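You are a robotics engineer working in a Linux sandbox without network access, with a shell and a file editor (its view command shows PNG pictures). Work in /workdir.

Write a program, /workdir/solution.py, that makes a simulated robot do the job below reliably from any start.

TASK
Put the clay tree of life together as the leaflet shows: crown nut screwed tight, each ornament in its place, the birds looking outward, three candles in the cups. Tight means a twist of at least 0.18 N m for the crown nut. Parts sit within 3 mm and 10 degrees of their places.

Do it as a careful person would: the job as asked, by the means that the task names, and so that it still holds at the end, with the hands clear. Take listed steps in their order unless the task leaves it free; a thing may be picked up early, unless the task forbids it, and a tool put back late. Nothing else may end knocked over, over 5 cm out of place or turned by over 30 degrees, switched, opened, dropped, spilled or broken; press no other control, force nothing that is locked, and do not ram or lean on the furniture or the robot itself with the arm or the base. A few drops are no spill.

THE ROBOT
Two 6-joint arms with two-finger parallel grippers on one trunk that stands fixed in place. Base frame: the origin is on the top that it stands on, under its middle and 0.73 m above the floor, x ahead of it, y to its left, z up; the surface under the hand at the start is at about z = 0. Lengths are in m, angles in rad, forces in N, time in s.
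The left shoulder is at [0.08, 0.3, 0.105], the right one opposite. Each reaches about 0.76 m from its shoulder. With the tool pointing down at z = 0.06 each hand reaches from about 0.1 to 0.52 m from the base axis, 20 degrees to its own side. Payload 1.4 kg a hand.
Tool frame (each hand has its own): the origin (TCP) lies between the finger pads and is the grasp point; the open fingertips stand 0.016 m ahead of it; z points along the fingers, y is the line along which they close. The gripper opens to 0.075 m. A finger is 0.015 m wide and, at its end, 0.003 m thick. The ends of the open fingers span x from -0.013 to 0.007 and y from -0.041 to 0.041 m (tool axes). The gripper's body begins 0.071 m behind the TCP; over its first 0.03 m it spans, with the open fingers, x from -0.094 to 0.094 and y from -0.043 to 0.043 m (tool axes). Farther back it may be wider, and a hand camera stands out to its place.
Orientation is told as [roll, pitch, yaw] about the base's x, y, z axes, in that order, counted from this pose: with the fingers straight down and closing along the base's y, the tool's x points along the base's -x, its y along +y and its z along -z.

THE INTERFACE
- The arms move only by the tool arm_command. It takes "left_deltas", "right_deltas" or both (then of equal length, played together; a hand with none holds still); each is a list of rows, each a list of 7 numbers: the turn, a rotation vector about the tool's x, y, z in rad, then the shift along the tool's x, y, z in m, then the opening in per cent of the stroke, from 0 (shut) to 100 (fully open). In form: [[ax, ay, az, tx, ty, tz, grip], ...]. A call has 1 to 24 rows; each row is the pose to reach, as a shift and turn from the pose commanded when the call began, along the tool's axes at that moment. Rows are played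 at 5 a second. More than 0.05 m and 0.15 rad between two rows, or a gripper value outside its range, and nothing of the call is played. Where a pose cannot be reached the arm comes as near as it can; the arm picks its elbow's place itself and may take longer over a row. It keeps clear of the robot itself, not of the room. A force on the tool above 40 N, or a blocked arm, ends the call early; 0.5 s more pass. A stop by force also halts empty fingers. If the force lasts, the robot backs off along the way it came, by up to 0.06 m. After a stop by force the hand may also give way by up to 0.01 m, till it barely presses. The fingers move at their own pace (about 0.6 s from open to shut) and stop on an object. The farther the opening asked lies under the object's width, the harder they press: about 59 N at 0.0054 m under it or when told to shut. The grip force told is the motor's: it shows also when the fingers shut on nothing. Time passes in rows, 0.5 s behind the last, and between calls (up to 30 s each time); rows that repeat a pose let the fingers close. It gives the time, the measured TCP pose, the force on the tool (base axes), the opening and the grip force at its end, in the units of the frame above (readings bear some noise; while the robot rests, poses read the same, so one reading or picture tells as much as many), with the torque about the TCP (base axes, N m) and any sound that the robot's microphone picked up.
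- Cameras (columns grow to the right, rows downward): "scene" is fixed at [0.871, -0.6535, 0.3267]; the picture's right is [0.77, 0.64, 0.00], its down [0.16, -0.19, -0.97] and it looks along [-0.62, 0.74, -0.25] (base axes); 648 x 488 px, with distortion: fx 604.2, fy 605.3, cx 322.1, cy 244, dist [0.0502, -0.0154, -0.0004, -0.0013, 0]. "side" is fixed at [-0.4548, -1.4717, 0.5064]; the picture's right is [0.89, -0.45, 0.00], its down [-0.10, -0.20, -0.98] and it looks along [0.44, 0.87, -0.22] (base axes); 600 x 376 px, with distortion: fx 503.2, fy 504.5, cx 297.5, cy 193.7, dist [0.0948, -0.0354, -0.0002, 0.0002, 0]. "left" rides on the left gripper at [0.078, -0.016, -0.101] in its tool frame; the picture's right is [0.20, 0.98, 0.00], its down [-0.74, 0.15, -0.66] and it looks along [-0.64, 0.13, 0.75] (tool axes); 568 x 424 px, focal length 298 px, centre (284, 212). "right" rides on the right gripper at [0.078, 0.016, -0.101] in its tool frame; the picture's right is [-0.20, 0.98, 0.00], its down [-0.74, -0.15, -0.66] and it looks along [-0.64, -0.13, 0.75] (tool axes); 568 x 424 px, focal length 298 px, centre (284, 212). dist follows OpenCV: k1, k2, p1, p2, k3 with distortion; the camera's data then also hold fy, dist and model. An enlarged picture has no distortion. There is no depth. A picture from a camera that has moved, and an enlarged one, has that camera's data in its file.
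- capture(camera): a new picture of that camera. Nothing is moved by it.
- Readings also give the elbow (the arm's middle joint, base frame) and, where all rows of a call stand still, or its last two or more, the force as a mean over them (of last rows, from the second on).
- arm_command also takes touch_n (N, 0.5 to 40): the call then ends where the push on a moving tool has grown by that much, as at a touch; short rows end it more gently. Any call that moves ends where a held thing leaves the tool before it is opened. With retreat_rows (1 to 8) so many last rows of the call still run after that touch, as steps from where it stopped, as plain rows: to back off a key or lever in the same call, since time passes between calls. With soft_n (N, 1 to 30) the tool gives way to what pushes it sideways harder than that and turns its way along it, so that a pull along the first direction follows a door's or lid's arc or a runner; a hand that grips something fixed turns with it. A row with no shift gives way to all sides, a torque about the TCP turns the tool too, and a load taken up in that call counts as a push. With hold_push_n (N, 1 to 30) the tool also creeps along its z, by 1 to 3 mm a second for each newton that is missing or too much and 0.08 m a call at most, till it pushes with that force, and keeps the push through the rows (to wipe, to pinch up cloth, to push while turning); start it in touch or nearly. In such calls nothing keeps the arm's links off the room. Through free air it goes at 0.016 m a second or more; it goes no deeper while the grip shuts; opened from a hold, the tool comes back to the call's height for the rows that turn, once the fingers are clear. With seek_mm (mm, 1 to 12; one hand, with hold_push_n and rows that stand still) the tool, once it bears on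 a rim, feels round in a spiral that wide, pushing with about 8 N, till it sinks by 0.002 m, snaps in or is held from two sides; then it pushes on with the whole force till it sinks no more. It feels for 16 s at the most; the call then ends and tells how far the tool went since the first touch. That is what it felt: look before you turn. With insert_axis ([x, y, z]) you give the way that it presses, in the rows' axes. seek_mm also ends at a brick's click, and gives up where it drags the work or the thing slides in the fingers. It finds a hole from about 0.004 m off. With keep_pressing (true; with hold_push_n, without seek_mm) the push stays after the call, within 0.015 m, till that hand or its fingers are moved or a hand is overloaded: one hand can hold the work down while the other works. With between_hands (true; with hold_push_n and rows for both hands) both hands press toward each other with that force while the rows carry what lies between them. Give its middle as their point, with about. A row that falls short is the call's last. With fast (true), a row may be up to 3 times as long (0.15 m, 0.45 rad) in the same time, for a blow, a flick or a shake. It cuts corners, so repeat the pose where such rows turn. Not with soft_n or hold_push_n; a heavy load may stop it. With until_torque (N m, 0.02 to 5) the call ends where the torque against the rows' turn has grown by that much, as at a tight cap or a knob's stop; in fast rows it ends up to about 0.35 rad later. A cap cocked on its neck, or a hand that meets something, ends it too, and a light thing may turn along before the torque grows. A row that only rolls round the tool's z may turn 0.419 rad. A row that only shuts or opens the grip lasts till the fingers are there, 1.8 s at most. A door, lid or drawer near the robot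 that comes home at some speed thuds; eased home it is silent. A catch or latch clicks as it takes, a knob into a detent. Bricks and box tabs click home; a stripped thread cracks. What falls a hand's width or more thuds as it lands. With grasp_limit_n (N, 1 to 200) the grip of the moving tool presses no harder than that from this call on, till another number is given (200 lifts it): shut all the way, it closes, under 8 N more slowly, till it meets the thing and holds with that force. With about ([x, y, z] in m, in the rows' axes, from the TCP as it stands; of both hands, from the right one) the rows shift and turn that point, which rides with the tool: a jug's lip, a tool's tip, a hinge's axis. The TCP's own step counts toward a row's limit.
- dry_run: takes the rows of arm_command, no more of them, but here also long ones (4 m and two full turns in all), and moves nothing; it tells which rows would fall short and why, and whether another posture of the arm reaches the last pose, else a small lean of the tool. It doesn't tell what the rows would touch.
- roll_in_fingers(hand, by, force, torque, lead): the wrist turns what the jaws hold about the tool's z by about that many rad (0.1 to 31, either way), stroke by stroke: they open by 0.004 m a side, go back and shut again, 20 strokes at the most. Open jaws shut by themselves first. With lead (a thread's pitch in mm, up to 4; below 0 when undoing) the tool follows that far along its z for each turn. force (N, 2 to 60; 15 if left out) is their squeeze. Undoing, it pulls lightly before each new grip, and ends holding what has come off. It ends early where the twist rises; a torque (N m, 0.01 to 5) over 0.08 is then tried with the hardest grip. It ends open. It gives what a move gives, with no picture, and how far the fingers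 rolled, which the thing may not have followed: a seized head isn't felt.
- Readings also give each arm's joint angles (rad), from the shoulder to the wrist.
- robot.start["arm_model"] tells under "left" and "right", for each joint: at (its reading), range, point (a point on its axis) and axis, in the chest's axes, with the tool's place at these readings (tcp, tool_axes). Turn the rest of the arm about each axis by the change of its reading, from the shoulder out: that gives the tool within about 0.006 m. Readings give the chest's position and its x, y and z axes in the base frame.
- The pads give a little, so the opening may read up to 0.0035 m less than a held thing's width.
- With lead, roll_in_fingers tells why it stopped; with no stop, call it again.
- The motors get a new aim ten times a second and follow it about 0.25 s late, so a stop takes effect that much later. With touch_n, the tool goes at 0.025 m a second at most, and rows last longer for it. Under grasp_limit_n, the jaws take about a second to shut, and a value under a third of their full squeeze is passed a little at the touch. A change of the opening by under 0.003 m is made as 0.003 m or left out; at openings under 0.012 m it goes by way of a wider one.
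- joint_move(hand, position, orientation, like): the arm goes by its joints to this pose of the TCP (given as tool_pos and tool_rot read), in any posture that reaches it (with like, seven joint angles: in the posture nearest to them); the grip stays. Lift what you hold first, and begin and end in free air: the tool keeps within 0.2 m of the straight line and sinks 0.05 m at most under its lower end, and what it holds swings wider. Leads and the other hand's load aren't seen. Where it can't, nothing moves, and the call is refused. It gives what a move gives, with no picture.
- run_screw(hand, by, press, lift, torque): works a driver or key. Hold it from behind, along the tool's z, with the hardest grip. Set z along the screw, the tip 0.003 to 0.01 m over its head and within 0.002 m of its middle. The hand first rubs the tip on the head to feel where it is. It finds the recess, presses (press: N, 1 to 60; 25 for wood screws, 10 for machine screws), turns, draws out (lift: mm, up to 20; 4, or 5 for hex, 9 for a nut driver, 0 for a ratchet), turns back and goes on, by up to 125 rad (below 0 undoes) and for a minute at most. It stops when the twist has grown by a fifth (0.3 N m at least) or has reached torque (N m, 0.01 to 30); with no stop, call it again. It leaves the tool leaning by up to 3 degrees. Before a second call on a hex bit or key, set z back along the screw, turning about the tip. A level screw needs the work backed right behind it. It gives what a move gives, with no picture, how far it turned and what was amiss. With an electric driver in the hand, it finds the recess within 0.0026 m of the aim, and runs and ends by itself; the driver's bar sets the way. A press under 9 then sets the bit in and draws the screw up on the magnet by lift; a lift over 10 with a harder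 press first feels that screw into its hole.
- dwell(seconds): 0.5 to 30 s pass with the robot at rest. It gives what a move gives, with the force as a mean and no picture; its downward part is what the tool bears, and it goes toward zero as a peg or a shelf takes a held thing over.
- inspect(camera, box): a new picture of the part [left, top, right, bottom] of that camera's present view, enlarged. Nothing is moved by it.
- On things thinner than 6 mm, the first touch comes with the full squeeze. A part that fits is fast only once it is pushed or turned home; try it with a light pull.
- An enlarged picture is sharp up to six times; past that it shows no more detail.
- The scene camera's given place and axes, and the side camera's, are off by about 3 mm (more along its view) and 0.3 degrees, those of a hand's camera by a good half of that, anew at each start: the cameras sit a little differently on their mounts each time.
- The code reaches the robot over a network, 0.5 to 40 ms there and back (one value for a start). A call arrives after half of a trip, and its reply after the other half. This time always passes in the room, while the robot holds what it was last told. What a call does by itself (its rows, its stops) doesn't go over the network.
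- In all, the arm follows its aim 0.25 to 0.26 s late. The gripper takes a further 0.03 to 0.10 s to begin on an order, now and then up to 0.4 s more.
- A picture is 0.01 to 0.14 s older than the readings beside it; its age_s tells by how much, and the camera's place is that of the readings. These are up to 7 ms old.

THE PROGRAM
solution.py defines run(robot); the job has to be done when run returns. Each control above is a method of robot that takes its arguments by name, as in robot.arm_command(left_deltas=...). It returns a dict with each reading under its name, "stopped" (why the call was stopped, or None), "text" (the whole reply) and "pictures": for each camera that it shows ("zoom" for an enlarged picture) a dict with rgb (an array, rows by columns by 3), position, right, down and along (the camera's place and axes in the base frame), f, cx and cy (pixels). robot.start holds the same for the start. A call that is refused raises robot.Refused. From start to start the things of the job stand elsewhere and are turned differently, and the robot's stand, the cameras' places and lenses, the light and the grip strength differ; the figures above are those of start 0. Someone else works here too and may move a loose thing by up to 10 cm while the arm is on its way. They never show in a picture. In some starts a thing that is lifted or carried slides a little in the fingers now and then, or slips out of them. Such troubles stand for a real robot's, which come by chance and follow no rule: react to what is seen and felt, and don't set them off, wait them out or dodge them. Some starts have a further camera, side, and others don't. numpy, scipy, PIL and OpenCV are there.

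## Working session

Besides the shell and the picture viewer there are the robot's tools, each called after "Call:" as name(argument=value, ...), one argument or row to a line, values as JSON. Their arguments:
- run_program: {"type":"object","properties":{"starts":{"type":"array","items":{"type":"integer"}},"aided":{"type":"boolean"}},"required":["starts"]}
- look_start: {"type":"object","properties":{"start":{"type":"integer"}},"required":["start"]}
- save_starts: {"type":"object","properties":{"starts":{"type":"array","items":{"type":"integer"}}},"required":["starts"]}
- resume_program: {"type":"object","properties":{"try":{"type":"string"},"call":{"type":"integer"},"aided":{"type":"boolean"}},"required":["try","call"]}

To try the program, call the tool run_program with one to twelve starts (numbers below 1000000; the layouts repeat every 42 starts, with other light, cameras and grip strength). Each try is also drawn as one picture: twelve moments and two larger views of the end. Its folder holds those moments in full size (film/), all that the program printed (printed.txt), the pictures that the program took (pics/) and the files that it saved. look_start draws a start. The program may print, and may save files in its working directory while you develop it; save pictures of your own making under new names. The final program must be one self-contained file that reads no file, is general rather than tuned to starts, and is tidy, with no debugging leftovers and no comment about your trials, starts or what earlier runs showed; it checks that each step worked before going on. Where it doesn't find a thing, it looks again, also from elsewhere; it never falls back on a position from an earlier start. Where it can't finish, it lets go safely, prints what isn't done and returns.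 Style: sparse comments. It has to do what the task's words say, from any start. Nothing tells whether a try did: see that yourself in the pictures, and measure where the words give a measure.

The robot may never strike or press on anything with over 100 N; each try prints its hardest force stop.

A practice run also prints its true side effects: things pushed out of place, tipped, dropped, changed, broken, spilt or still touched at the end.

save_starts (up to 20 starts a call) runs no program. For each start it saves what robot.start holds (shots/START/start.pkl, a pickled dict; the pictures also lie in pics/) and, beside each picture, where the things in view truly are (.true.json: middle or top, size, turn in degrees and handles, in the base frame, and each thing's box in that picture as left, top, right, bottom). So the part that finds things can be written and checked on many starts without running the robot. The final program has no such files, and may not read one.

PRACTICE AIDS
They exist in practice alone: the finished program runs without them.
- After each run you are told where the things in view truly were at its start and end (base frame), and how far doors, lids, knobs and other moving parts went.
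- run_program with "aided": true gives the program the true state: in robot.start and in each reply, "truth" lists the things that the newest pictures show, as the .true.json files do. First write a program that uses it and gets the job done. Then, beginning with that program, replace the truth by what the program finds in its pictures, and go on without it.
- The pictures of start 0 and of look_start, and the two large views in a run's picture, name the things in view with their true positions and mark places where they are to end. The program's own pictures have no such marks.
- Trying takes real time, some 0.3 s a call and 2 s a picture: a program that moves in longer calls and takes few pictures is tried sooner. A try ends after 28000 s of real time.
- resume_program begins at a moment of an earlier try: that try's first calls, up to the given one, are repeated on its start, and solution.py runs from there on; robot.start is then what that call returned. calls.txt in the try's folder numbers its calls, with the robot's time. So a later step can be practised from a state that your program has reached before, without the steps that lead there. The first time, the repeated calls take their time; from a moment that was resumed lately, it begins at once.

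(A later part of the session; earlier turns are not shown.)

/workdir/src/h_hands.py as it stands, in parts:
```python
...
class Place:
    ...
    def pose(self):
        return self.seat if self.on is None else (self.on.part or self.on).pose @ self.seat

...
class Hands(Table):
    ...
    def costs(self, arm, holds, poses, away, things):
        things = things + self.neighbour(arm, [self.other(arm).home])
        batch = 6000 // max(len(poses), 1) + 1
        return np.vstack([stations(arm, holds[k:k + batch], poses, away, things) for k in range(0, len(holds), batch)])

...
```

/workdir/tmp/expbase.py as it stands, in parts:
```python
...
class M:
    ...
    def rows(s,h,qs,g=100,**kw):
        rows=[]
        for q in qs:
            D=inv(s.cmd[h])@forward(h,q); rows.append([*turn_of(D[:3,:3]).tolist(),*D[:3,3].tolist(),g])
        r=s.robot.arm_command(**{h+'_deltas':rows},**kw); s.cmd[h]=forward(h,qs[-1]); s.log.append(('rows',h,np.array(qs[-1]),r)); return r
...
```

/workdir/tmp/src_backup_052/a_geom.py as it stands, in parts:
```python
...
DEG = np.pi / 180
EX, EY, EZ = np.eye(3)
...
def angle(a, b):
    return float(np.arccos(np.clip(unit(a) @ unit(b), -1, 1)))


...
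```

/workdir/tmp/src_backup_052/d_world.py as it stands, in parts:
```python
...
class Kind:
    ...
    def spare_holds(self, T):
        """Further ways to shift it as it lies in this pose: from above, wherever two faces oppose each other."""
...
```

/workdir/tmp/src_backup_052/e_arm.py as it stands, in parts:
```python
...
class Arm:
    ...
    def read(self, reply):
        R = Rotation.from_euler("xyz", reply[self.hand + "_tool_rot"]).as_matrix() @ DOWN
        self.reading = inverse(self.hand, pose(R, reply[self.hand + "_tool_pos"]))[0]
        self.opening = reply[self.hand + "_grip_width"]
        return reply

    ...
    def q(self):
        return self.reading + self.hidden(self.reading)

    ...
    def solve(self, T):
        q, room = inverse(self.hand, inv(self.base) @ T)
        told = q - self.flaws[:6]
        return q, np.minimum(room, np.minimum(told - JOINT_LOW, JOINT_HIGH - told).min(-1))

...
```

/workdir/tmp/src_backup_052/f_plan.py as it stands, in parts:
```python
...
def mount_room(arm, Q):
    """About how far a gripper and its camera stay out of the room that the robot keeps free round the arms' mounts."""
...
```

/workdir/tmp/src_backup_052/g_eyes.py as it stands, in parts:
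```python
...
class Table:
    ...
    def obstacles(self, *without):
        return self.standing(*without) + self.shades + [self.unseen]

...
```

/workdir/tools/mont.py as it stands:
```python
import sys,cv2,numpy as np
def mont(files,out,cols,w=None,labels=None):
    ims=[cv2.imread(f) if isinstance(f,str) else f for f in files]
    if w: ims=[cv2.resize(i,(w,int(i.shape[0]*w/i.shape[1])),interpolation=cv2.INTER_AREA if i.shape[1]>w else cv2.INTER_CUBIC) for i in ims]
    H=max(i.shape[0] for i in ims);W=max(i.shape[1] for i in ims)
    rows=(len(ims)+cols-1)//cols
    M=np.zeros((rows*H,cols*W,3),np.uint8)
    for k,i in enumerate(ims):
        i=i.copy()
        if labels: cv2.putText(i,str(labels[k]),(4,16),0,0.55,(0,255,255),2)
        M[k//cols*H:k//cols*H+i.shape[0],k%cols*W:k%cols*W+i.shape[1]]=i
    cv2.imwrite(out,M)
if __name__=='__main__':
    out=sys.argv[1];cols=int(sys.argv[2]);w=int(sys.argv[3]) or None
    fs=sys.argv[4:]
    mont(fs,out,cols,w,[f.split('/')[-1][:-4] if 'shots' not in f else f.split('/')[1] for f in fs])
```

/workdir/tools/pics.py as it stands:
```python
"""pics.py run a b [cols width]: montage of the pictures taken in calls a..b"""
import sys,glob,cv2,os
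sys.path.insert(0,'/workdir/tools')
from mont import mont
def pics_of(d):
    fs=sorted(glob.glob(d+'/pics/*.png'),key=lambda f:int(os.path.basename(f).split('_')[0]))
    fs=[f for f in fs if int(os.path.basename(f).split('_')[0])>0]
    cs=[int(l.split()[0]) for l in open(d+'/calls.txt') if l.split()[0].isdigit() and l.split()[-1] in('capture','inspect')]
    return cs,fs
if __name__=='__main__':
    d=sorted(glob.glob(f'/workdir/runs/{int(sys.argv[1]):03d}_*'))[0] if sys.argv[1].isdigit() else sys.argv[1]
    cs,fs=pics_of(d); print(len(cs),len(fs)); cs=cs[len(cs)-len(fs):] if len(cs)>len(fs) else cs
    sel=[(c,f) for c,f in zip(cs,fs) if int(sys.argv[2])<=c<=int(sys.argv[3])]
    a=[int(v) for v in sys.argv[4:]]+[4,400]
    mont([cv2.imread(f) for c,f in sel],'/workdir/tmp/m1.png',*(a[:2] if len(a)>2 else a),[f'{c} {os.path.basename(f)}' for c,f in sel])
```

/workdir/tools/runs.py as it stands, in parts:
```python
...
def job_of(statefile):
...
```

Call:
run_program(
  starts=[2216,2259,2306,2486,2530,2573,2617,2660],
)

```text
start 2216: the program ran to its end; ended at 1449 s after 754 calls; force stops 0; side effects: none; picture: runs/054_start2216/film.png
truly, at the start (base frame, m): tree foot middle [0.276, -0.126, 0.075], turned -87.0 degrees; long bough middle [0.464, 0.226, 0.031], turned 90.0 degrees; trunk bead middle [0.376, 0.061, 0.018], turned 159.0 degrees; short bough middle [0.394, -0.41, 0.021], turned -166.0 degrees; clay cactus middle [0.134, -0.029, 0.026], turned 94.0 degrees; clay pomegranate middle [0.154, 0.28, 0.02], turned 170.0 degrees; clay flower middle [0.056, 0.169, 0.016], turned -84.0 degrees; clay bird middle [0.409, -0.072, 0.007], turned -168.0 degrees; clay bird middle [0.414, -0.008, 0.015], turned 7.0 degrees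; clay flower middle [0.13, 0.131, 0.016], turned 26.0 degrees; clay cactus middle [0.131, 0.037, 0.026], turned -126.0 degrees; clay pomegranate middle [0.384, 0.244, 0.02], turned 7.0 degrees; purple candle middle [0.159, -0.179, 0.034], turned 83.0 degrees; purple candle middle [0.139, -0.373, 0.034], turned -41.0 degrees; purple candle middle [0.392, -0.299, 0.034], turned 27.0 degrees; crown nut middle [0.278, -0.249, 0.017], turned -83.0 degrees
truly, at the end (base frame, m): tree foot middle [0.28, -0.094, 0.075], turned -59.0 degrees; long bough middle [0.28, -0.095, 0.081], turned 120.0 degrees; trunk bead middle [0.376, 0.061, 0.018], turned 159.0 degrees; short bough middle [0.394, -0.41, 0.021], turned -166.0 degrees; clay cactus middle [0.333, -0.104, 0.047], turned -15.0 degrees; clay pomegranate middle [0.263, -0.146, 0.041], turned 33.0 degrees; clay flower middle [0.062, 0.179, 0.01], turned -55.0 degrees; clay bird middle [0.409, -0.072, 0.007], turned -168.0 degrees; clay bird middle [0.414, -0.008, 0.015], turned 7.0 degrees; clay flower middle [0.234, -0.017, 0.085], turned 16.0 degrees; clay cactus middle [0.296, -0.043, 0.047], turned -165.0 degrees; clay pomegranate middle [0.226, -0.084, 0.041], turned 28.0 degrees; purple candle middle [0.159, -0.179, 0.034], turned 83.0 degrees; purple candle middle [0.139, -0.373, 0.034], turned -41.0 degrees; purple candle middle [0.392, -0.299, 0.034], turned 27.0 degrees; crown nut middle [0.278, -0.249, 0.017], turned -83.0 degrees
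orange flower: the arm was stopped
orange flower: the arm was stopped
orange flower: the orange flower left the fingers
orange flower: the orange flower cannot be reached
orange flower: the arm was stopped
orange flower: the arm was stopped
orange flower: the arm was stopped
orange flower: the arm was stopped
orange flower: the arm was stopped
orange flower: the arm was stopped
orange flower: the arm was stopped
orange flower: the arm was stopped
orange flower: the arm was stopped
orange flower: the arm was stopped
orange flower: the arm was stopped
orange flower: the arm was stopped
orange flower: the arm was stopped
Not done: orange flower, bead, short bough, crown nut, teal bird, yellow bird, top candle, left candle, right candle, tightening the crown nut
[call 754 t 1449 real 1833] pics 283

start 2259: the program ran to its end; ended at 1636 s after 1096 calls; force stops 0; side effects: none; picture: runs/054_start2259/film.png
truly, at the start (base frame, m): tree foot middle [0.329, 0.032, 0.075], turned 179.0 degrees; long bough middle [0.475, 0.309, 0.031], turned -98.0 degrees; trunk bead middle [0.196, 0.073, 0.018], turned -64.0 degrees; short bough middle [0.45, -0.159, 0.021], turned 128.0 degrees; clay cactus middle [0.395, 0.175, 0.026], turned -56.0 degrees; clay pomegranate middle [0.138, 0.285, 0.012], turned -168.0 degrees; clay flower middle [0.421, 0.373, 0.016], turned 100.0 degrees; clay bird middle [0.165, -0.002, 0.007], turned -1.0 degrees; clay bird middle [0.185, 0.368, 0.007], turned -85.0 degrees; clay flower middle [0.127, 0.079, 0.016], turned -57.0 degrees; clay cactus middle [0.446, 0.205, 0.021], turned -114.0 degrees; clay pomegranate middle [0.465, -0.056, 0.02], turned -148.0 degrees; purple candle middle [0.392, -0.39, 0.034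], turned 171.0 degrees; purple candle middle [0.42, -0.314, 0.034], turned 109.0 degrees; purple candle middle [0.342, -0.094, 0.034], turned -17.0 degrees; crown nut middle [0.227, -0.386, 0.017], turned 86.0 degrees
truly, at the end (base frame, m): tree foot middle [0.28, 0.017, 0.075], turned -136.0 degrees; long bough middle [0.28, 0.018, 0.081], turned 43.0 degrees; trunk bead middle [0.279, 0.018, 0.094], turned -149.0 degrees; short bough middle [0.28, 0.018, 0.133], turned -136.0 degrees; clay cactus middle [0.334, 0.013, 0.047], turned -91.0 degrees; clay pomegranate middle [0.225, 0.021, 0.041], turned -166.0 degrees; clay flower middle [0.214, -0.044, 0.085], turned 104.0 degrees; clay bird middle [0.315, 0.051, 0.163], turned 44.0 degrees; clay bird middle [0.245, -0.016, 0.163], turned -135.0 degrees; clay flower middle [0.346, 0.079, 0.085], turned -138.0 degrees; clay cactus middle [0.283, -0.037, 0.047], turned 120.0 degrees; clay pomegranate middle [0.277, 0.072, 0.041], turned -169.0 degrees; purple candle middle [0.378, 0.109, 0.122], turned -105.0 degrees; purple candle middle [0.18, -0.075, 0.122], turned 152.0 degrees; purple candle middle [0.28, 0.017, 0.19], turned 0.0 degrees; crown nut middle [0.28, 0.017, 0.155], turned 135.0 degrees
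front right pomegranate: the pomegranate is not held so that it can be put down there
front right pomegranate: the pomegranate is not held so that it can be put down there
The tree of life is put together.
[call 1096 t 1636 real 2629] pics 451

start 2306: the program ran to its end; ended at 1447 s after 967 calls; force stops 0; side effects: none; picture: runs/054_start2306/film.png
truly, at the start (base frame, m): tree foot middle [0.301, -0.07, 0.075], turned -118.0 degrees; long bough middle [0.45, 0.116, 0.031], turned 88.0 degrees; trunk bead middle [0.35, -0.294, 0.018], turned 97.0 degrees; short bough middle [0.428, -0.412, 0.021], turned 0.0 degrees; clay cactus middle [0.206, 0.211, 0.012], turned -91.0 degrees; clay pomegranate middle [0.392, 0.141, 0.02], turned 50.0 degrees; clay flower middle [0.474, 0.336, 0.016], turned 143.0 degrees; clay bird middle [0.094, 0.173, 0.007], turned -81.0 degrees; clay bird middle [0.128, 0.098, 0.007], turned -116.0 degrees; clay flower middle [0.169, 0.236, 0.016], turned -163.0 degrees; clay cactus middle [0.535, 0.109, 0.026], turned 11.0 degrees; clay pomegranate middle [0.183, 0.085, 0.02], turned -11.0 degrees; purple candle middle [0.501, -0.281, 0.034], turned -164.0 degrees; purple candle middle [0.232, -0.198, 0.034], turned -126.0 degrees; purple candle middle [0.222, -0.473, 0.034], turned -12.0 degrees; crown nut middle [0.453, -0.202, 0.017], turned -125.0 degrees
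truly, at the end (base frame, m): tree foot middle [0.329, -0.031, 0.075], turned -106.0 degrees; long bough middle [0.33, -0.031, 0.081], turned 76.0 degrees; trunk bead middle [0.329, -0.031, 0.094], turned 159.0 degrees; short bough middle [0.329, -0.031, 0.133], turned 74.0 degrees; clay cactus middle [0.359, -0.076, 0.047], turned -165.0 degrees; clay pomegranate middle [0.28, -0.055, 0.041], turned 63.0 degrees; clay flower middle [0.308, -0.118, 0.085], turned 47.0 degrees; clay bird middle [0.343, 0.015, 0.163], turned 74.0 degrees; clay bird middle [0.315, -0.077, 0.163], turned -108.0 degrees; clay flower middle [0.352, 0.056, 0.085], turned 76.0 degrees; clay cactus middle [0.379, -0.008, 0.047], turned -99.0 degrees; clay pomegranate middle [0.3, 0.015, 0.041], turned 86.0 degrees; purple candle middle [0.364, 0.1, 0.122], turned -163.0 degrees; purple candle middle [0.329, -0.031, 0.19], turned -130.0 degrees; purple candle middle [0.296, -0.162, 0.122], turned 0.0 degrees; crown nut middle [0.329, -0.031, 0.155], turned -165.0 degrees
teal bird: the arm was stopped
teal bird: the arm was stopped
The tree of life is put together.
[call 967 t 1447 real 2253] pics 400

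start 2486: the program ran to its end; ended at 1465 s after 954 calls; force stops 0; side effects: none; picture: runs/054_start2486/film.png
truly, at the start (base frame, m): tree foot middle [0.206, 0.0, 0.075], turned -70.0 degrees; long bough middle [0.488, 0.217, 0.031], turned 92.0 degrees; trunk bead middle [0.349, 0.095, 0.018], turned 83.0 degrees; short bough middle [0.526, -0.202, 0.021], turned 11.0 degrees; clay cactus middle [0.153, 0.38, 0.026], turned -169.0 degrees; clay pomegranate middle [0.413, 0.425, 0.02], turned -43.0 degrees; clay flower middle [0.412, 0.135, 0.016], turned -7.0 degrees; clay bird middle [0.19, 0.315, 0.007], turned 96.0 degrees; clay bird middle [0.41, 0.355, 0.007], turned -179.0 degrees; clay flower middle [0.062, 0.148, 0.016], turned 2.0 degrees; clay cactus middle [0.15, 0.145, 0.026], turned 45.0 degrees; clay pomegranate middle [0.424, 0.219, 0.02], turned 135.0 degrees; purple candle middle [0.22, -0.143, 0.034], turned 171.0 degrees; purple candle middle [0.366, 0.04, 0.034], turned 1.0 degrees; purple candle middle [0.343, -0.087, 0.034], turned 177.0 degrees; crown nut middle [0.429, -0.286, 0.017], turned -164.0 degrees
truly, at the end (base frame, m): tree foot middle [0.265, 0.001, 0.075], turned -112.0 degrees; long bough middle [0.265, 0.001, 0.081], turned 68.0 degrees; trunk bead middle [0.265, 0.002, 0.094], turned 70.0 degrees; short bough middle [0.265, 0.001, 0.133], turned 69.0 degrees; clay cactus middle [0.289, -0.047, 0.047], turned 67.0 degrees; clay pomegranate middle [0.213, -0.017, 0.041], turned 113.0 degrees; clay flower middle [0.231, -0.082, 0.085], turned -50.0 degrees; clay bird middle [0.282, 0.046, 0.163], turned 68.0 degrees; clay bird middle [0.248, -0.044, 0.163], turned -112.0 degrees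; clay flower middle [0.299, 0.085, 0.085], turned 112.0 degrees; clay cactus middle [0.317, 0.02, 0.047], turned 23.0 degrees; clay pomegranate middle [0.241, 0.051, 0.041], turned 78.0 degrees; purple candle middle [0.265, 0.001, 0.19], turned -135.0 degrees; purple candle middle [0.214, -0.124, 0.122], turned -54.0 degrees; purple candle middle [0.316, 0.127, 0.122], turned -117.0 degrees; crown nut middle [0.265, 0.001, 0.155], turned -150.0 degrees
The tree of life is put together.
[call 954 t 1465 real 2397] pics 397

start 2530: the program ran to its end; ended at 1657 s after 1142 calls; force stops 0; side effects: none; picture: runs/054_start2530/film.png
truly, at the start (base frame, m): tree foot middle [0.384, -0.007, 0.075], turned 17.0 degrees; long bough middle [0.554, 0.286, 0.031], turned 179.0 degrees; trunk bead middle [0.171, -0.046, 0.018], turned -5.0 degrees; short bough middle [0.498, -0.307, 0.021], turned -98.0 degrees; clay cactus middle [0.534, 0.351, 0.026], turned -120.0 degrees; clay pomegranate middle [0.234, 0.043, 0.02], turned -26.0 degrees; clay flower middle [0.243, 0.095, 0.016], turned 178.0 degrees; clay bird middle [0.485, 0.198, 0.007], turned -90.0 degrees; clay bird middle [0.226, 0.251, 0.014], turned 144.0 degrees; clay flower middle [0.465, 0.356, 0.016], turned 162.0 degrees; clay cactus middle [0.198, 0.091, 0.026], turned 95.0 degrees; clay pomegranate middle [0.436, 0.208, 0.02], turned -94.0 degrees; purple candle middle [0.218, -0.395, 0.034], turned 52.0 degrees; purple candle middle [0.219, -0.002, 0.034], turned -73.0 degrees; purple candle middle [0.477, -0.21, 0.034], turned -69.0 degrees; crown nut middle [0.112, -0.153, 0.017], turned 69.0 degrees
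truly, at the end (base frame, m): tree foot middle [0.341, -0.011, 0.075], turned 69.0 degrees; long bough middle [0.342, -0.011, 0.081], turned 71.0 degrees; trunk bead middle [0.342, -0.011, 0.094], turned 18.0 degrees; short bough middle [0.342, -0.011, 0.133], turned -111.0 degrees; clay cactus middle [0.367, -0.059, 0.047], turned -170.0 degrees; clay pomegranate middle [0.291, -0.031, 0.041], turned -60.0 degrees; clay flower middle [0.313, -0.096, 0.085], turned -172.0 degrees; clay bird middle [0.359, 0.034, 0.163], turned 69.0 degrees; clay bird middle [0.325, -0.057, 0.163], turned -111.0 degrees; clay flower middle [0.371, 0.073, 0.085], turned 55.0 degrees; clay cactus middle [0.392, 0.009, 0.047], turned 69.0 degrees; clay pomegranate middle [0.315, 0.037, 0.041], turned -147.0 degrees; purple candle middle [0.386, 0.116, 0.122], turned 136.0 degrees; purple candle middle [0.341, -0.011, 0.19], turned -90.0 degrees; purple candle middle [0.297, -0.138, 0.122], turned -64.0 degrees; crown nut middle [0.341, -0.011, 0.155], turned 57.0 degrees
orange flower: the orange flower is not where it was
yellow bird: the yellow bird cannot be reached
yellow bird: the yellow bird cannot be reached
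yellow bird: the yellow bird left the fingers
The tree of life is put together.
[call 1142 t 1657 real 2825] pics 483

start 2573: the program ran to its end; ended at 1280 s after 907 calls; force stops 0; side effects: none; picture: runs/054_start2573/film.png
truly, at the start (base frame, m): tree foot middle [0.31, -0.065, 0.075], turned -2.0 degrees; long bough middle [0.491, 0.147, 0.031], turned -91.0 degrees; trunk bead middle [0.409, -0.327, 0.018], turned -160.0 degrees; short bough middle [0.475, -0.283, 0.021], turned -96.0 degrees; clay cactus middle [0.16, 0.012, 0.026], turned -116.0 degrees; clay pomegranate middle [0.636, 0.157, 0.02], turned -155.0 degrees; clay flower middle [0.155, 0.202, 0.016], turned -52.0 degrees; clay bird middle [0.429, 0.2, 0.007], turned -88.0 degrees; clay bird middle [0.198, 0.199, 0.007], turned 101.0 degrees; clay flower middle [0.132, 0.09, 0.016], turned 101.0 degrees; clay cactus middle [0.432, 0.082, 0.026], turned -74.0 degrees; clay pomegranate middle [0.451, -0.041, 0.02], turned 23.0 degrees; purple candle middle [0.387, -0.392, 0.034], turned 142.0 degrees; purple candle middle [0.465, -0.395, 0.034], turned -176.0 degrees; purple candle middle [0.328, -0.182, 0.034], turned -85.0 degrees; crown nut middle [0.188, -0.106, 0.017], turned 134.0 degrees
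truly, at the end (base frame, m): tree foot middle [0.286, -0.042, 0.075], turned 51.0 degrees; long bough middle [0.286, -0.042, 0.081], turned -131.0 degrees; trunk bead middle [0.285, -0.042, 0.094], turned 175.0 degrees; short bough middle [0.286, -0.042, 0.133], turned 50.0 degrees; clay cactus middle [0.34, -0.04, 0.047], turned 156.0 degrees; clay pomegranate middle [0.231, -0.044, 0.041], turned -179.0 degrees; clay flower middle [0.227, -0.11, 0.085], turned -40.0 degrees; clay bird middle [0.317, -0.005, 0.163], turned 50.0 degrees; clay bird middle [0.255, -0.079, 0.163], turned -130.0 degrees; clay flower middle [0.346, 0.025, 0.085], turned 49.0 degrees; clay cactus middle [0.295, -0.095, 0.047], turned -8.0 degrees; clay pomegranate middle [0.276, 0.012, 0.041], turned -19.0 degrees; purple candle middle [0.375, 0.059, 0.122], turned -179.0 degrees; purple candle middle [0.196, -0.144, 0.122], turned -118.0 degrees; purple candle middle [0.286, -0.042, 0.19], turned -76.0 degrees; crown nut middle [0.286, -0.042, 0.155], turned 58.0 degrees
The tree of life is put together.
[call 907 t 1280 real 2096] pics 373

start 2617: the program ran to its end; ended at 1581 s after 1095 calls; force stops 0; side effects: none; picture: runs/054_start2617/film.png
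truly, at the start (base frame, m): tree foot middle [0.341, -0.344, 0.075], turned -103.0 degrees; long bough middle [0.463, 0.021, 0.031], turned 87.0 degrees; trunk bead middle [0.09, -0.574, 0.018], turned 141.0 degrees; short bough middle [0.491, -0.468, 0.021], turned -103.0 degrees; clay cactus middle [0.111, 0.106, 0.026], turned 8.0 degrees; clay pomegranate middle [0.166, -0.077, 0.02], turned -77.0 degrees; clay flower middle [0.143, -0.143, 0.016], turned 40.0 degrees; clay bird middle [0.382, 0.012, 0.007], turned 25.0 degrees; clay bird middle [0.389, -0.071, 0.007], turned 87.0 degrees; clay flower middle [0.192, 0.038, 0.016], turned 88.0 degrees; clay cactus middle [0.084, -0.095, 0.026], turned 179.0 degrees; clay pomegranate middle [0.123, -0.023, 0.02], turned 166.0 degrees; purple candle middle [0.419, -0.493, 0.034], turned -108.0 degrees; purple candle middle [0.431, -0.208, 0.034], turned 46.0 degrees; purple candle middle [0.208, -0.623, 0.034], turned 170.0 degrees; crown nut middle [0.489, -0.233, 0.017], turned -128.0 degrees
truly, at the end (base frame, m): tree foot middle [0.347, -0.249, 0.075], turned -138.0 degrees; long bough middle [0.347, -0.249, 0.081], turned 44.0 degrees; trunk bead middle [0.346, -0.248, 0.094], turned -117.0 degrees; short bough middle [0.347, -0.249, 0.133], turned 41.0 degrees; clay cactus middle [0.401, -0.255, 0.047], turned -48.0 degrees; clay pomegranate middle [0.347, -0.194, 0.041], turned -72.0 degrees; clay flower middle [0.282, -0.312, 0.085], turned 60.0 degrees; clay bird middle [0.383, -0.218, 0.163], turned 41.0 degrees; clay bird middle [0.311, -0.281, 0.163], turned -140.0 degrees; clay flower middle [0.411, -0.187, 0.085], turned 44.0 degrees; clay cactus middle [0.347, -0.303, 0.047], turned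 117.0 degrees; clay pomegranate middle [0.293, -0.243, 0.041], turned -138.0 degrees; purple candle middle [0.443, -0.155, 0.122], turned -48.0 degrees; purple candle middle [0.346, -0.249, 0.19], turned 75.0 degrees; purple candle middle [0.249, -0.343, 0.122], turned -148.0 degrees; crown nut middle [0.347, -0.249, 0.155], turned 122.0 degrees
teal bird: the fingers did not close as they should
The tree of life is put together.
[call 1095 t 1581 real 2354] pics 457

start 2660: the program ran to its end; ended at 1209 s after 840 calls; force stops 0; side effects: none; picture: runs/054_start2660/film.png
truly, at the start (base frame, m): tree foot middle [0.304, 0.052, 0.075], turned -92.0 degrees; long bough middle [0.486, 0.198, 0.031], turned 94.0 degrees; trunk bead middle [0.433, -0.33, 0.018], turned -95.0 degrees; short bough middle [0.443, -0.192, 0.021], turned -80.0 degrees; clay cactus middle [0.271, 0.424, 0.026], turned 7.0 degrees; clay pomegranate middle [0.218, 0.201, 0.02], turned 120.0 degrees; clay flower middle [0.414, 0.239, 0.016], turned 88.0 degrees; clay bird middle [0.468, 0.102, 0.011], turned 178.0 degrees; clay bird middle [0.201, 0.234, 0.007], turned 142.0 degrees; clay flower middle [0.344, 0.434, 0.016], turned -133.0 degrees; clay cactus middle [0.482, -0.036, 0.026], turned -118.0 degrees; clay pomegranate middle [0.152, 0.028, 0.02], turned -88.0 degrees; purple candle middle [0.174, -0.157, 0.034], turned -147.0 degrees; purple candle middle [0.322, -0.141, 0.034], turned -81.0 degrees; purple candle middle [0.473, -0.095, 0.034], turned -35.0 degrees; crown nut middle [0.08, 0.038, 0.017], turned -24.0 degrees
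truly, at the end (base frame, m): tree foot middle [0.302, 0.058, 0.075], turned -119.0 degrees; long bough middle [0.302, 0.059, 0.081], turned 62.0 degrees; trunk bead middle [0.303, 0.059, 0.094], turned -48.0 degrees; short bough middle [0.302, 0.058, 0.133], turned -119.0 degrees; clay cactus middle [0.356, 0.071, 0.047], turned -89.0 degrees; clay pomegranate middle [0.25, 0.047, 0.041], turned -15.0 degrees; clay flower middle [0.261, -0.02, 0.085], turned 32.0 degrees; clay bird middle [0.325, 0.101, 0.163], turned 61.0 degrees; clay bird middle [0.278, 0.016, 0.163], turned -118.0 degrees; clay flower middle [0.345, 0.139, 0.085], turned 91.0 degrees; clay cactus middle [0.321, 0.008, 0.047], turned -20.0 degrees; clay pomegranate middle [0.283, 0.11, 0.041], turned -76.0 degrees; purple candle middle [0.302, 0.059, 0.19], turned -109.0 degrees; purple candle middle [0.365, 0.178, 0.122], turned -96.0 degrees; purple candle middle [0.239, -0.061, 0.122], turned -8.0 degrees; crown nut middle [0.302, 0.058, 0.155], turned 25.0 degrees
The tree of life is put together.
[call 840 t 1209 real 2041] pics 356
```

```bash
cd /workdir; grep -n "carry\|!!" runs/054_start2216/log.txt | sed -n '7,60p' | cut -c1-250; grep -n "carry teal\|!!" runs/054_start2306/log.txt | cut -c1-250 | tail -9
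```

```text
188:  carry pomegranate [ 397.4 -141.7   13.1] tilt 68 right cost 1.79 w 28.0 in part 50 on table 18 -> front right pomegranate [ 270.1 -149.5   21.6] [call 257 t 407 real 523]
218:  carry cactus [138.4  34.   27.1] tilt 0 right cost 0.89 w 24.5 in part 10 on table 10 -> back left cactus [305.4 -47.9  21.6] [call 290 t 451 real 574]
248:  carry cactus [142.6 -32.9  27.1] tilt 0 right cost 0.9 w 24.5 in part 10 on table 10 -> back right cactus [ 341.3 -110.3   21.6] [call 323 t 490 real 622]
278:  carry long bough [472.5 221.4  31.4] tilt 0 left cost 3.5 w 7.0 in part 30 on table 30 -> long bough [287.8 -99.5  50.5] [call 355 t 530 real 673]
317:  carry pink flower [138.1 127.5  17.7] tilt 0 left cost 0.79 w 29.500000000000004 in part 20 on table 20 -> pink flower [241.  -19.9  69. ] [call 393 t 566 real 731]
351:  carry orange flower [ 65.2 165.3  17.7] tilt 0 right cost 6.9 w 29.500000000000004 in part 10 on table 10 -> orange flower [ 331.7 -176.3   69. ] [call 423 t 599 real 792]
353:   !! REACH 428 right hand out of reach, approached as far as the arm can: row 2 (row 2: the arm would meet the robot's body; short by 0.006 m and 0.0 rad)
355:  !! TROUBLE Trouble the arm was stopped ['carry', 'take', '__enter__', 'hand_at', 'follow_up'] [call 429 t 618 real 805]
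362:  carry orange flower [ 65.1 168.   17.7] tilt 0 right cost 7.81 w 29.500000000000004 in part 30 on table 30 -> orange flower [ 331.7 -176.3   69. ] [call 442 t 635 real 836]
365:   !! REACH 448 right hand out of reach, approached as far as the arm can: row 2 (row 2: the arm would meet the robot's body; short by 0.006 m and 0.0 rad)
367:  !! TROUBLE Trouble the arm was stopped ['carry', 'take', '__enter__', 'hand_at', 'follow_up'] [call 449 t 657 real 851]
374:  carry orange flower [ 65.5 165.9  17.7] tilt 0 right cost 8.5 w 29.500000000000004 in part 40 on table 40 -> orange flower [ 331.7 -176.3   69. ] [call 463 t 676 real 935]
379:   !! STOP 475 stopped in row 4 (right hand): the held thing left the tool; the commanded pose is now the measured one
380:  !! TROUBLE Trouble the orange flower left the fingers ['carry', 'take', 'bear', 'follow_up'] [call 476 t 723 real 967]
391:  !! TROUBLE NoWay the orange flower cannot be reached ['_run_code', '<module>', 'run', 'work', 'fill'] [call 494 t 751 real 1004]
402:  carry orange flower [ 72.4 175.4  10.8] tilt 59 left cost 15.5 w 28.0 in part 82 on table 30 -> free spot [372.6 185.9   1.7] [call 509 t 787 real 1062]
404:   !! REACH 515 left hand out of reach, approached as far as the arm can: row 2 (row 2: the arm would meet the robot's body; short by 0.005 m and 0.0 rad)
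406:  !! TROUBLE Trouble the arm was stopped ['carry', 'take', '__enter__', 'hand_at', 'follow_up'] [call 516 t 824 real 1087]
413:  carry orange flower [ 74.2 173.3  10.8] tilt 59 right cost 23.3 w 28.0 in part 77 on table 30 -> free spot [188.2 297.7   1.7] [call 527 t 839 real 1128]
416:   !! REACH 534 right hand out of reach, approached as far as the arm can: row 1 (row 1: the arm would meet the robot's body; short by 0.011 m and 0.0 rad)
418:  !! TROUBLE Trouble the arm was stopped ['carry', 'take', '__enter__', 'hand_at', 'follow_up'] [call 535 t 873 real 1150]
425:  carry orange flower [ 72.4 176.6  10.8] tilt 59 left cost 20.21 w 28.0 in part 82 on table 30 -> free spot [330.5 333.8   1.7] [call 548 t 890 real 1186]
427:   !! REACH 553 left hand out of reach, approached as far as the arm can: row 3 (row 3: the arm would meet the robot's body; short by 0.007 m and 0.0 rad)
429:  !! TROUBLE Trouble the arm was stopped ['carry', 'take', '__enter__', 'hand_at', 'follow_up'] [call 554 t 924 real 1207]
435:  carry orange flower [ 73.2 173.4  10.8] tilt 59 right cost 29.13 w 28.0 in part 77 on table 30 -> free spot [155.6 -86.9   7.3] [call 563 t 938 real 1242]
438:   !! REACH 572 right hand out of reach, approached as far as the arm can: row 1 (row 1: the arm would meet the robot's body; short by 0.013 m and 0.017 rad)
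440:  !! TROUBLE Trouble the arm was stopped ['carry', 'take', '__enter__', 'hand_at', 'follow_up'] [call 573 t 972 real 1267]
446:  carry orange flower [ 72.8 176.1  10.8] tilt 59 left cost 22.72 w 28.0 in part 82 on table 30 -> free spot [277.7 310.9   1.7] [call 585 t 989 real 1306]
448:   !! REACH 590 left hand out of reach, approached as far as the arm can: row 2 (row 2: the arm would meet the robot's body; short by 0.006 m and 0.0 rad)
450:  !! TROUBLE Trouble the arm was stopped ['carry', 'take', '__enter__', 'hand_at', 'follow_up'] [call 591 t 1025 real 1328]
457:  carry orange flower [ 73.9 173.6  10.8] tilt 59 right cost 32.19 w 28.0 in part 77 on table 30 -> free spot [290.5 260.3   7.3] [call 602 t 1041 real 1365]
460:   !! REACH 611 right hand out of reach, approached as far as the arm can: row 1 (row 1: the arm would meet the robot's body; short by 0.012 m and 0.0 rad)
462:  !! TROUBLE Trouble the arm was stopped ['carry', 'take', '__enter__', 'hand_at', 'follow_up'] [call 612 t 1077 real 1389]
469:  carry orange flower [ 72.2 176.6  10.8] tilt 59 left cost 28.27 w 28.0 in part 82 on table 30 -> free spot [399.7 317.9   1.7] [call 626 t 1096 real 1427]
471:   !! REACH 631 left hand out of reach, approached as far as the arm can: row 3 (row 3: the arm would meet the robot's body; short by 0.008 m and 0.0 rad)
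473:  !! TROUBLE Trouble the arm was stopped ['carry', 'take', '__enter__', 'hand_at', 'follow_up'] [call 632 t 1129 real 1448]
480:  carry orange flower [ 73.1 173.3  10.8] tilt 59 right cost 36.7 w 28.0 in part 77 on table 30 -> free spot [140.9  52.    7.3] [call 643 t 1145 real 1482]
483:   !! REACH 649 right hand out of reach, approached as far as the arm can: row 1 (row 1: the arm would meet the robot's body; short by 0.007 m and 0.0 rad)
485:  !! TROUBLE Trouble the arm was stopped ['carry', 'take', '__enter__', 'hand_at', 'follow_up'] [call 650 t 1176 real 1506]
492:  carry orange flower [ 72.3 176.   10.8] tilt 59 left cost 30.09 w 28.0 in part 82 on table 30 -> free spot [470.3 194.8   1.7] [call 664 t 1195 real 1546]
494:   !! REACH 669 left hand out of reach, approached as far as the arm can: row 3 (row 3: the arm would meet the robot's body; short by 0.008 m and 0.0 rad)
496:  !! TROUBLE Trouble the arm was stopped ['carry', 'take', '__enter__', 'hand_at', 'follow_up'] [call 670 t 1228 real 1571]
503:  carry orange flower [ 73.9 173.6  10.8] tilt 59 right cost 37.94 w 28.0 in part 77 on table 30 -> free spot [141.4 171.8   1.7] [call 681 t 1243 real 1610]
506:   !! REACH 689 right hand out of reach, approached as far as the arm can: row 1 (row 1: the arm would meet the robot's body; short by 0.003 m and 0.017 rad)
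507:  !! TROUBLE Trouble the arm was stopped ['carry', 'take', '__enter__', 'hand_at', 'follow_up'] [call 689 t 1279 real 1635]
514:  carry orange flower [ 72.2 177.3  10.8] tilt 59 left cost 34.7 w 28.0 in part 82 on table 30 -> free spot [361.8 341.3   1.7] [call 703 t 1298 real 1676]
516:   !! REACH 708 left hand out of reach, approached as far as the arm can: row 2 (row 2: the arm would meet the robot's body; short by 0.005 m and 0.0 rad)
518:  !! TROUBLE Trouble the arm was stopped ['carry', 'take', '__enter__', 'hand_at', 'follow_up'] [call 709 t 1333 real 1698]
525:  carry orange flower [ 73.5 173.6  10.8] tilt 59 right cost 43.86 w 28.0 in part 77 on table 30 -> free spot [133.9 220.2   1.7] [call 720 t 1349 real 1738]
528:   !! REACH 727 right hand out of reach, approached as far as the arm can: row 1 (row 1: the arm would meet the robot's body; short by 0.01 m and 0.0 rad)
530:  !! TROUBLE Trouble the arm was stopped ['carry', 'take', '__enter__', 'hand_at', 'follow_up'] [call 728 t 1383 real 1761]
537:  carry orange flower [ 72.6 176.4  10.8] tilt 59 left cost 37.29 w 28.0 in part 82 on table 30 -> free spot [441.4 204.3   1.7] [call 743 t 1405 real 1802]
539:   !! REACH 749 left hand out of reach, approached as far as the arm can: row 2 (row 2: the arm would meet the robot's body; short by 0.004 m and 0.0 rad)
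541:  !! TROUBLE Trouble the arm was stopped ['carry', 'take', '__enter__', 'hand_at', 'follow_up'] [call 750 t 1441 real 1827]
740:  carry teal bird [ 91.4 162.7   7.2] tilt 90 left cost 7.86 w 26.000000000000004 in part 90 on table 0 -> free spot [164.7 130.2   7.2] [call 719 t 1085 real 1803]
741:   !! REACH 721 left hand out of reach, approached as far as the arm can: row 10 (row 10: the arm would meet the robot's body; short by 0.006 m and 0.017 rad)
742:  !! TROUBLE Trouble the arm was stopped ['take', '__enter__', 'hand_at', 'visit', 'travel', 'follow_up'] [call 721 t 1094 real 1809]
748:  carry teal bird [ 91.4 162.7   7.2] tilt 90 right cost 9.13 w 26.000000000000004 in part 90 on table 0 -> free spot [157.9 -36.8   7.2] [call 728 t 1104 real 1836]
750:   !! REACH 731 right hand out of reach, approached as far as the arm can: row 1 (row 1: the arm would meet the robot's body; short by 0.005 m and 0.0 rad)
752:  !! TROUBLE Trouble the arm was stopped ['carry', 'take', '__enter__', 'hand_at', 'follow_up'] [call 732 t 1124 real 1850]
759:  carry teal bird [ 93.9 162.6   7.2] tilt 90 left cost 10.54 w 26.000000000000004 in part 104 on table 15 -> free spot [470.3 130.    7.2] [call 745 t 1142 real 1884]
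776:  carry teal bird [477.1 105.3   7.2] tilt 90 left cost 3.99 w 8.6 in part 83 on table 10 -> teal bird [334.8   6.8 138.7] [call 768 t 1190 real 1927]
```

```bash
cd /workdir; sed -n 1,160p src/e_arm.py | sed -n '84,160p'; grep -n "def arm_mount" -A8 src/b_shapes.py; grep -n "^BASE" src/*.py
```

```text
        if around is None:
            view = View(self.robot.capture(camera=self.hand)["pictures"][self.hand])
        else:
            X, size = np.maximum(apply(inv(self.tool @ self.lens), around), [-9, -9, 0.03]), self.wide.size
            uv = np.clip(self.wide.pixels(X), 0, size)
            share = np.clip(((np.ptp(uv, axis=0) + 2 * margin * self.wide.f / X[:, 2].mean()) / size).max(), 1 / 6, 1)
            low = np.clip((uv.min(0) + uv.max(0) - share * size) / 2, 0, (1 - share) * size)
            box = [int(v) for v in np.r_[low, low + share * size]]
            view = View(self.robot.inspect(camera=self.hand, box=box)["pictures"]["zoom"])
        self.reading = inverse(self.hand, view.pose @ inv(self.told_lens))[0]
        view.pose = self.camera(self.reading)
        return view

    def camera(self, reading):
        return self.forward(reading + self.hidden(reading)) @ self.lens

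    def has_in_view(self, cameras, X):
        """Which points each camera pose shows from near by, clear of the open hand and of the picture's edges."""
        local = apply(inv(cameras), X)
        at = np.clip(self.wide.pixels(local), 0, self.wide.size - 1).astype(int)
        return self.window[at[..., 1], at[..., 0]] & (local[..., 2] > 0.1) & (np.linalg.norm(local, axis=-1) < 0.58)

    def jump(self, q):
        """Goes to a posture by the robot's own path, which also sets the command anew."""
        told = q - self.hidden(q)
        self.sense = np.sign(told - self.reading)
        self.aim = forward(self.hand, told)
        angles = Rotation.from_matrix(self.aim[:3, :3] @ DOWN).as_euler("xyz")
        self.read(self.robot.joint_move(hand=self.hand, position=self.aim[:3, 3].tolist(), orientation=angles.tolist(),
                                        like=joints_to_reading(self.hand, told)))
        self.bias, self.adrift = np.zeros(6), False

    def send(self, aims, **options):
        """Plays commanded tool poses; tells whether they ran to their end."""
        steps = []
        for A, B in zip([self.aim] + aims, aims):
            x = gap(A, B)
            count = int(max(norm(x[:3]) / 0.145, norm(x[3:]) / 0.049)) + 1
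            steps += [nudged(A, x * k / count) for k in range(1, count)] + [B]
        for first in range(0, len(steps), 24):
            part = steps[first:first + 24]
            rows = [[*turn_of(D[:3, :3]).tolist(), *D[:3, 3].tolist(), float(np.clip(100 * self.grip / STROKE, 0, 100))]
                    for D in inv(self.aim) @ np.array(part)]
            self.reply = self.read(self.robot.arm_command(**{self.hand + "_deltas": rows}, **options))
            self.aim = part[-1]
            if self.reply["stopped"] or "out of reach" in self.reply["text"]:
                self.aim, self.adrift = forward(self.hand, self.reading + self.bias), True
                return False
        return True

    def follow(self, postures, pace=1.0, rest=1, free=True, **options):
        """Goes through postures, ahead of the joints' friction. Only a move that ends in free air shows the sag."""
        corners = np.vstack([self.q, postures])
        path = np.vstack([np.linspace(a, b, int(np.abs(b - a).max() / 0.02) + 1, endpoint=False)
                          for a, b in zip(corners, corners[1:])] + [corners[-1]])
        T = forward(self.hand, path)
        turns = Rotation.from_matrix(T[1:, :3, :3] @ np.swapaxes(T[:-1, :3, :3], 1, 2)).magnitude()
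        effort = np.max([np.linalg.norm(np.diff(T[:, :3, 3], axis=0), axis=1) / 0.042, turns / 0.118,
                         np.abs(np.diff(path, axis=0)).max(1) / 0.16], 0)
        done = np.r_[0, np.cumsum(effort / pace + 1e-9)]
        for count in itertools.count(1):
            steps = np.minimum(1, np.minimum(np.arange(1, count + 1) * 0.6, np.arange(count, 0, -1) * 0.4))
            if steps.sum() >= done[-1]:
                break
        rows = np.array([np.interp(np.cumsum(steps) / steps.sum() * done[-1], done, joint) for joint in path.T]).T
        rows -= self.hidden(rows - self.flaws[:6])
        aims, anchor = [], self.reading
        for q in rows:
            moved = ((q - anchor) * self.sense > 0) | (np.abs(q - anchor) > 0.3 * FRICTION_LAG)
            self.sense, anchor = np.where(moved, np.sign(q - anchor), self.sense), np.where(moved, q, anchor)
            aims.append(forward(self.hand, np.clip(anchor + self.bias + FRICTION_LAG * self.sense, JOINT_LOW, JOINT_HIGH)))
        whole = self.send(aims + aims[-1:] * rest, **options)
        if whole and free:
            self.bias += 0.7 * np.clip(anchor - self.reading, -0.05, 0.05)
        return whole

    def line(self, T, pace=0.5, about=None, **options):
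157:def arm_mount():
158-    plate = [(-100, 0), (100, 0), (100, 22), (45, 70), (-45, 70), (-100, 22)]
159-    return [Piece(DARK, [(x, y, z) for x in (-37, 37) for y, z in plate]), lathe(DARK, [(45, 0), (45, 70), (55, 80), (55, 145)], sides=12)]
160-
161-
162-def pole():
163-    return [lathe(DARK, [(57, 0), (57, 105)], sides=12), lathe(DARK, [(32, 105), (32, 600)], sides=12)]
src/a_geom.py:122:BASE = {"left": np.array([0.06, 0.3, 0.0]), "right": np.array([0.06, -0.3, 0.0])}
```

```bash
cd /workdir; sed -n 374,381p runs/054_start2216/log.txt | cut -c1-200; ls runs/054_start2216/*orange*.pkl | head -12 | xargs -n1 basename | tr '\n' ' '; cat > tmp/t64.py <<'EOF'
exec(open('tools/dev.py').read()); exec(open('tools/runs.py').read())
def tiltof(G): return round(angle(G[:3, 2], -EZ) / DEG)
job=job_of(sys.argv[1]); job.leeway=float(sys.argv[2]); t=[t for t in job.things if t.kind.name==sys.argv[3] and t.host is None][0]; k=t.kind
print(t.centre*1e3,t.pose[:3,2])
holds=k.holds+(k.spare_holds(t.pose) if t.pose[2,2]<0.9 else []); print(len(k.holds),len(holds))
for arm in job.arms:
    arm.mishaps=[]; poses=t.pose@k.copies; c=job.costs(arm,holds,poses,0.025*EZ,job.obstacles(t)); rows=[]
    for g,j in zip(*np.nonzero(np.isfinite(c))):
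        T=poses[j]@holds[g].grasp; q=arm.solve(T)[0]
        rows.append((round(float(mount_room(arm,q[None])[0])*1e3,1),round(c[g,j],1),int(g),round(holds[g].awkward,1),round(holds[g].width*1e3),tiltof(T),T[:3,2].round(2).tolist(),(T[:3,3]*1e3).round().tolist()))
    print(arm.hand,len(rows)); [print('  ',*r) for r in sorted(rows)[::-1][:7]]
EOF
python tmp/t64.py runs/054_start2216/state_0423_fill_orange_flower.pkl 0 'orange flower'; python tmp/t64.py runs/054_start2216/state_0509_fill_orange_flower.pkl 0.01 'orange flower'
```

```text
  carry orange flower [ 65.5 165.9  17.7] tilt 0 right cost 8.5 w 29.500000000000004 in part 40 on table 40 -> orange flower [ 331.7 -176.3   69. ] [call 463 t 676 real 935]
       locate orange flower 1 0.66 deg [ 1.   0.5 -0. ] mm [ 0.2 -0.3  1.3] d181 c466
       locate orange flower 2 0.61 deg [0.1 0.1 0. ] mm [-0.2 -0.2  0.2] d182 c469
       locate orange flower 2 0.56 deg [ 0.1 -0.  -0. ] mm [ 0.4  0.4 -0. ] d183 c472
    pinch 29.5 -> 29.9 23.3
   !! STOP 475 stopped in row 4 (right hand): the held thing left the tool; the commanded pose is now the measured one
  !! TROUBLE Trouble the orange flower left the fingers ['carry', 'take', 'bear', 'follow_up'] [call 476 t 723 real 967]
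RECOVER orange flower [call 476 t 723 real 967]
state_0423_fill_orange_flower.pkl state_0431_recover_orange_flower.pkl state_0442_fill_orange_flower.pkl state_0451_recover_orange_flower.pkl state_0463_fill_orange_flower.pkl state_0476_recover_orange_flower.pkl state_0494_fill_orange_flower.pkl state_0494_recover_orange_flower.pkl state_0509_fill_orange_flower.pkl state_0518_recover_orange_flower.pkl state_0527_fill_orange_flower.pkl state_0537_recover_orange_flower.pkl [ 65.18 165.33  17.7 ] [-0. -0.  1.]
46 46
left 137
   5.0 2.8 5 0.9 30 40 [-0.63, 0.1, -0.77] [70.0, 165.0, 33.0]
   1.2 5.0 4 0.6 30 40 [-0.63, 0.1, -0.77] [66.0, 165.0, 30.0]
   0.7 3.2 7 0.8 30 30 [-0.49, 0.08, -0.87] [69.0, 165.0, 34.0]
   -2.3 4.3 7 0.8 30 30 [-0.46, 0.2, -0.87] [68.0, 164.0, 34.0]
   -2.5 5.4 6 0.5 30 30 [-0.49, 0.08, -0.87] [65.0, 165.0, 30.0]
   -4.7 7.7 5 0.9 30 40 [-0.64, -0.07, -0.77] [70.0, 166.0, 33.0]
   -4.8 3.9 9 0.6 30 20 [-0.34, 0.05, -0.94] [67.0, 165.0, 34.0]
right 44
   5.9 3.1 5 0.9 30 40 [-0.63, 0.1, -0.77] [70.0, 165.0, 33.0]
   5.2 2.4 5 0.9 30 40 [-0.59, 0.26, -0.77] [69.0, 163.0, 33.0]
   2.1 5.1 4 0.6 30 40 [-0.63, 0.1, -0.77] [66.0, 165.0, 30.0]
   1.6 3.3 7 0.8 30 30 [-0.49, 0.08, -0.87] [69.0, 165.0, 34.0]
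   1.4 4.9 4 0.6 30 40 [-0.59, 0.26, -0.77] [66.0, 165.0, 30.0]
   1.2 3.6 7 0.8 30 30 [-0.46, 0.2, -0.87] [68.0, 164.0, 34.0]
   -1.7 5.5 6 0.5 30 30 [-0.49, 0.08, -0.87] [65.0, 165.0, 30.0]
[ 72.41 175.37  10.8 ] [0.4  0.76 0.52]
46 139
left 1
   -17.0 5.4 134 2.9 28 30 [-0.13, 0.48, -0.87] [78.0, 175.0, 20.0]
right 1
   -32.0 9.7 89 3.3 28 30 [-0.25, 0.43, -0.87] [79.0, 177.0, 20.0]
```

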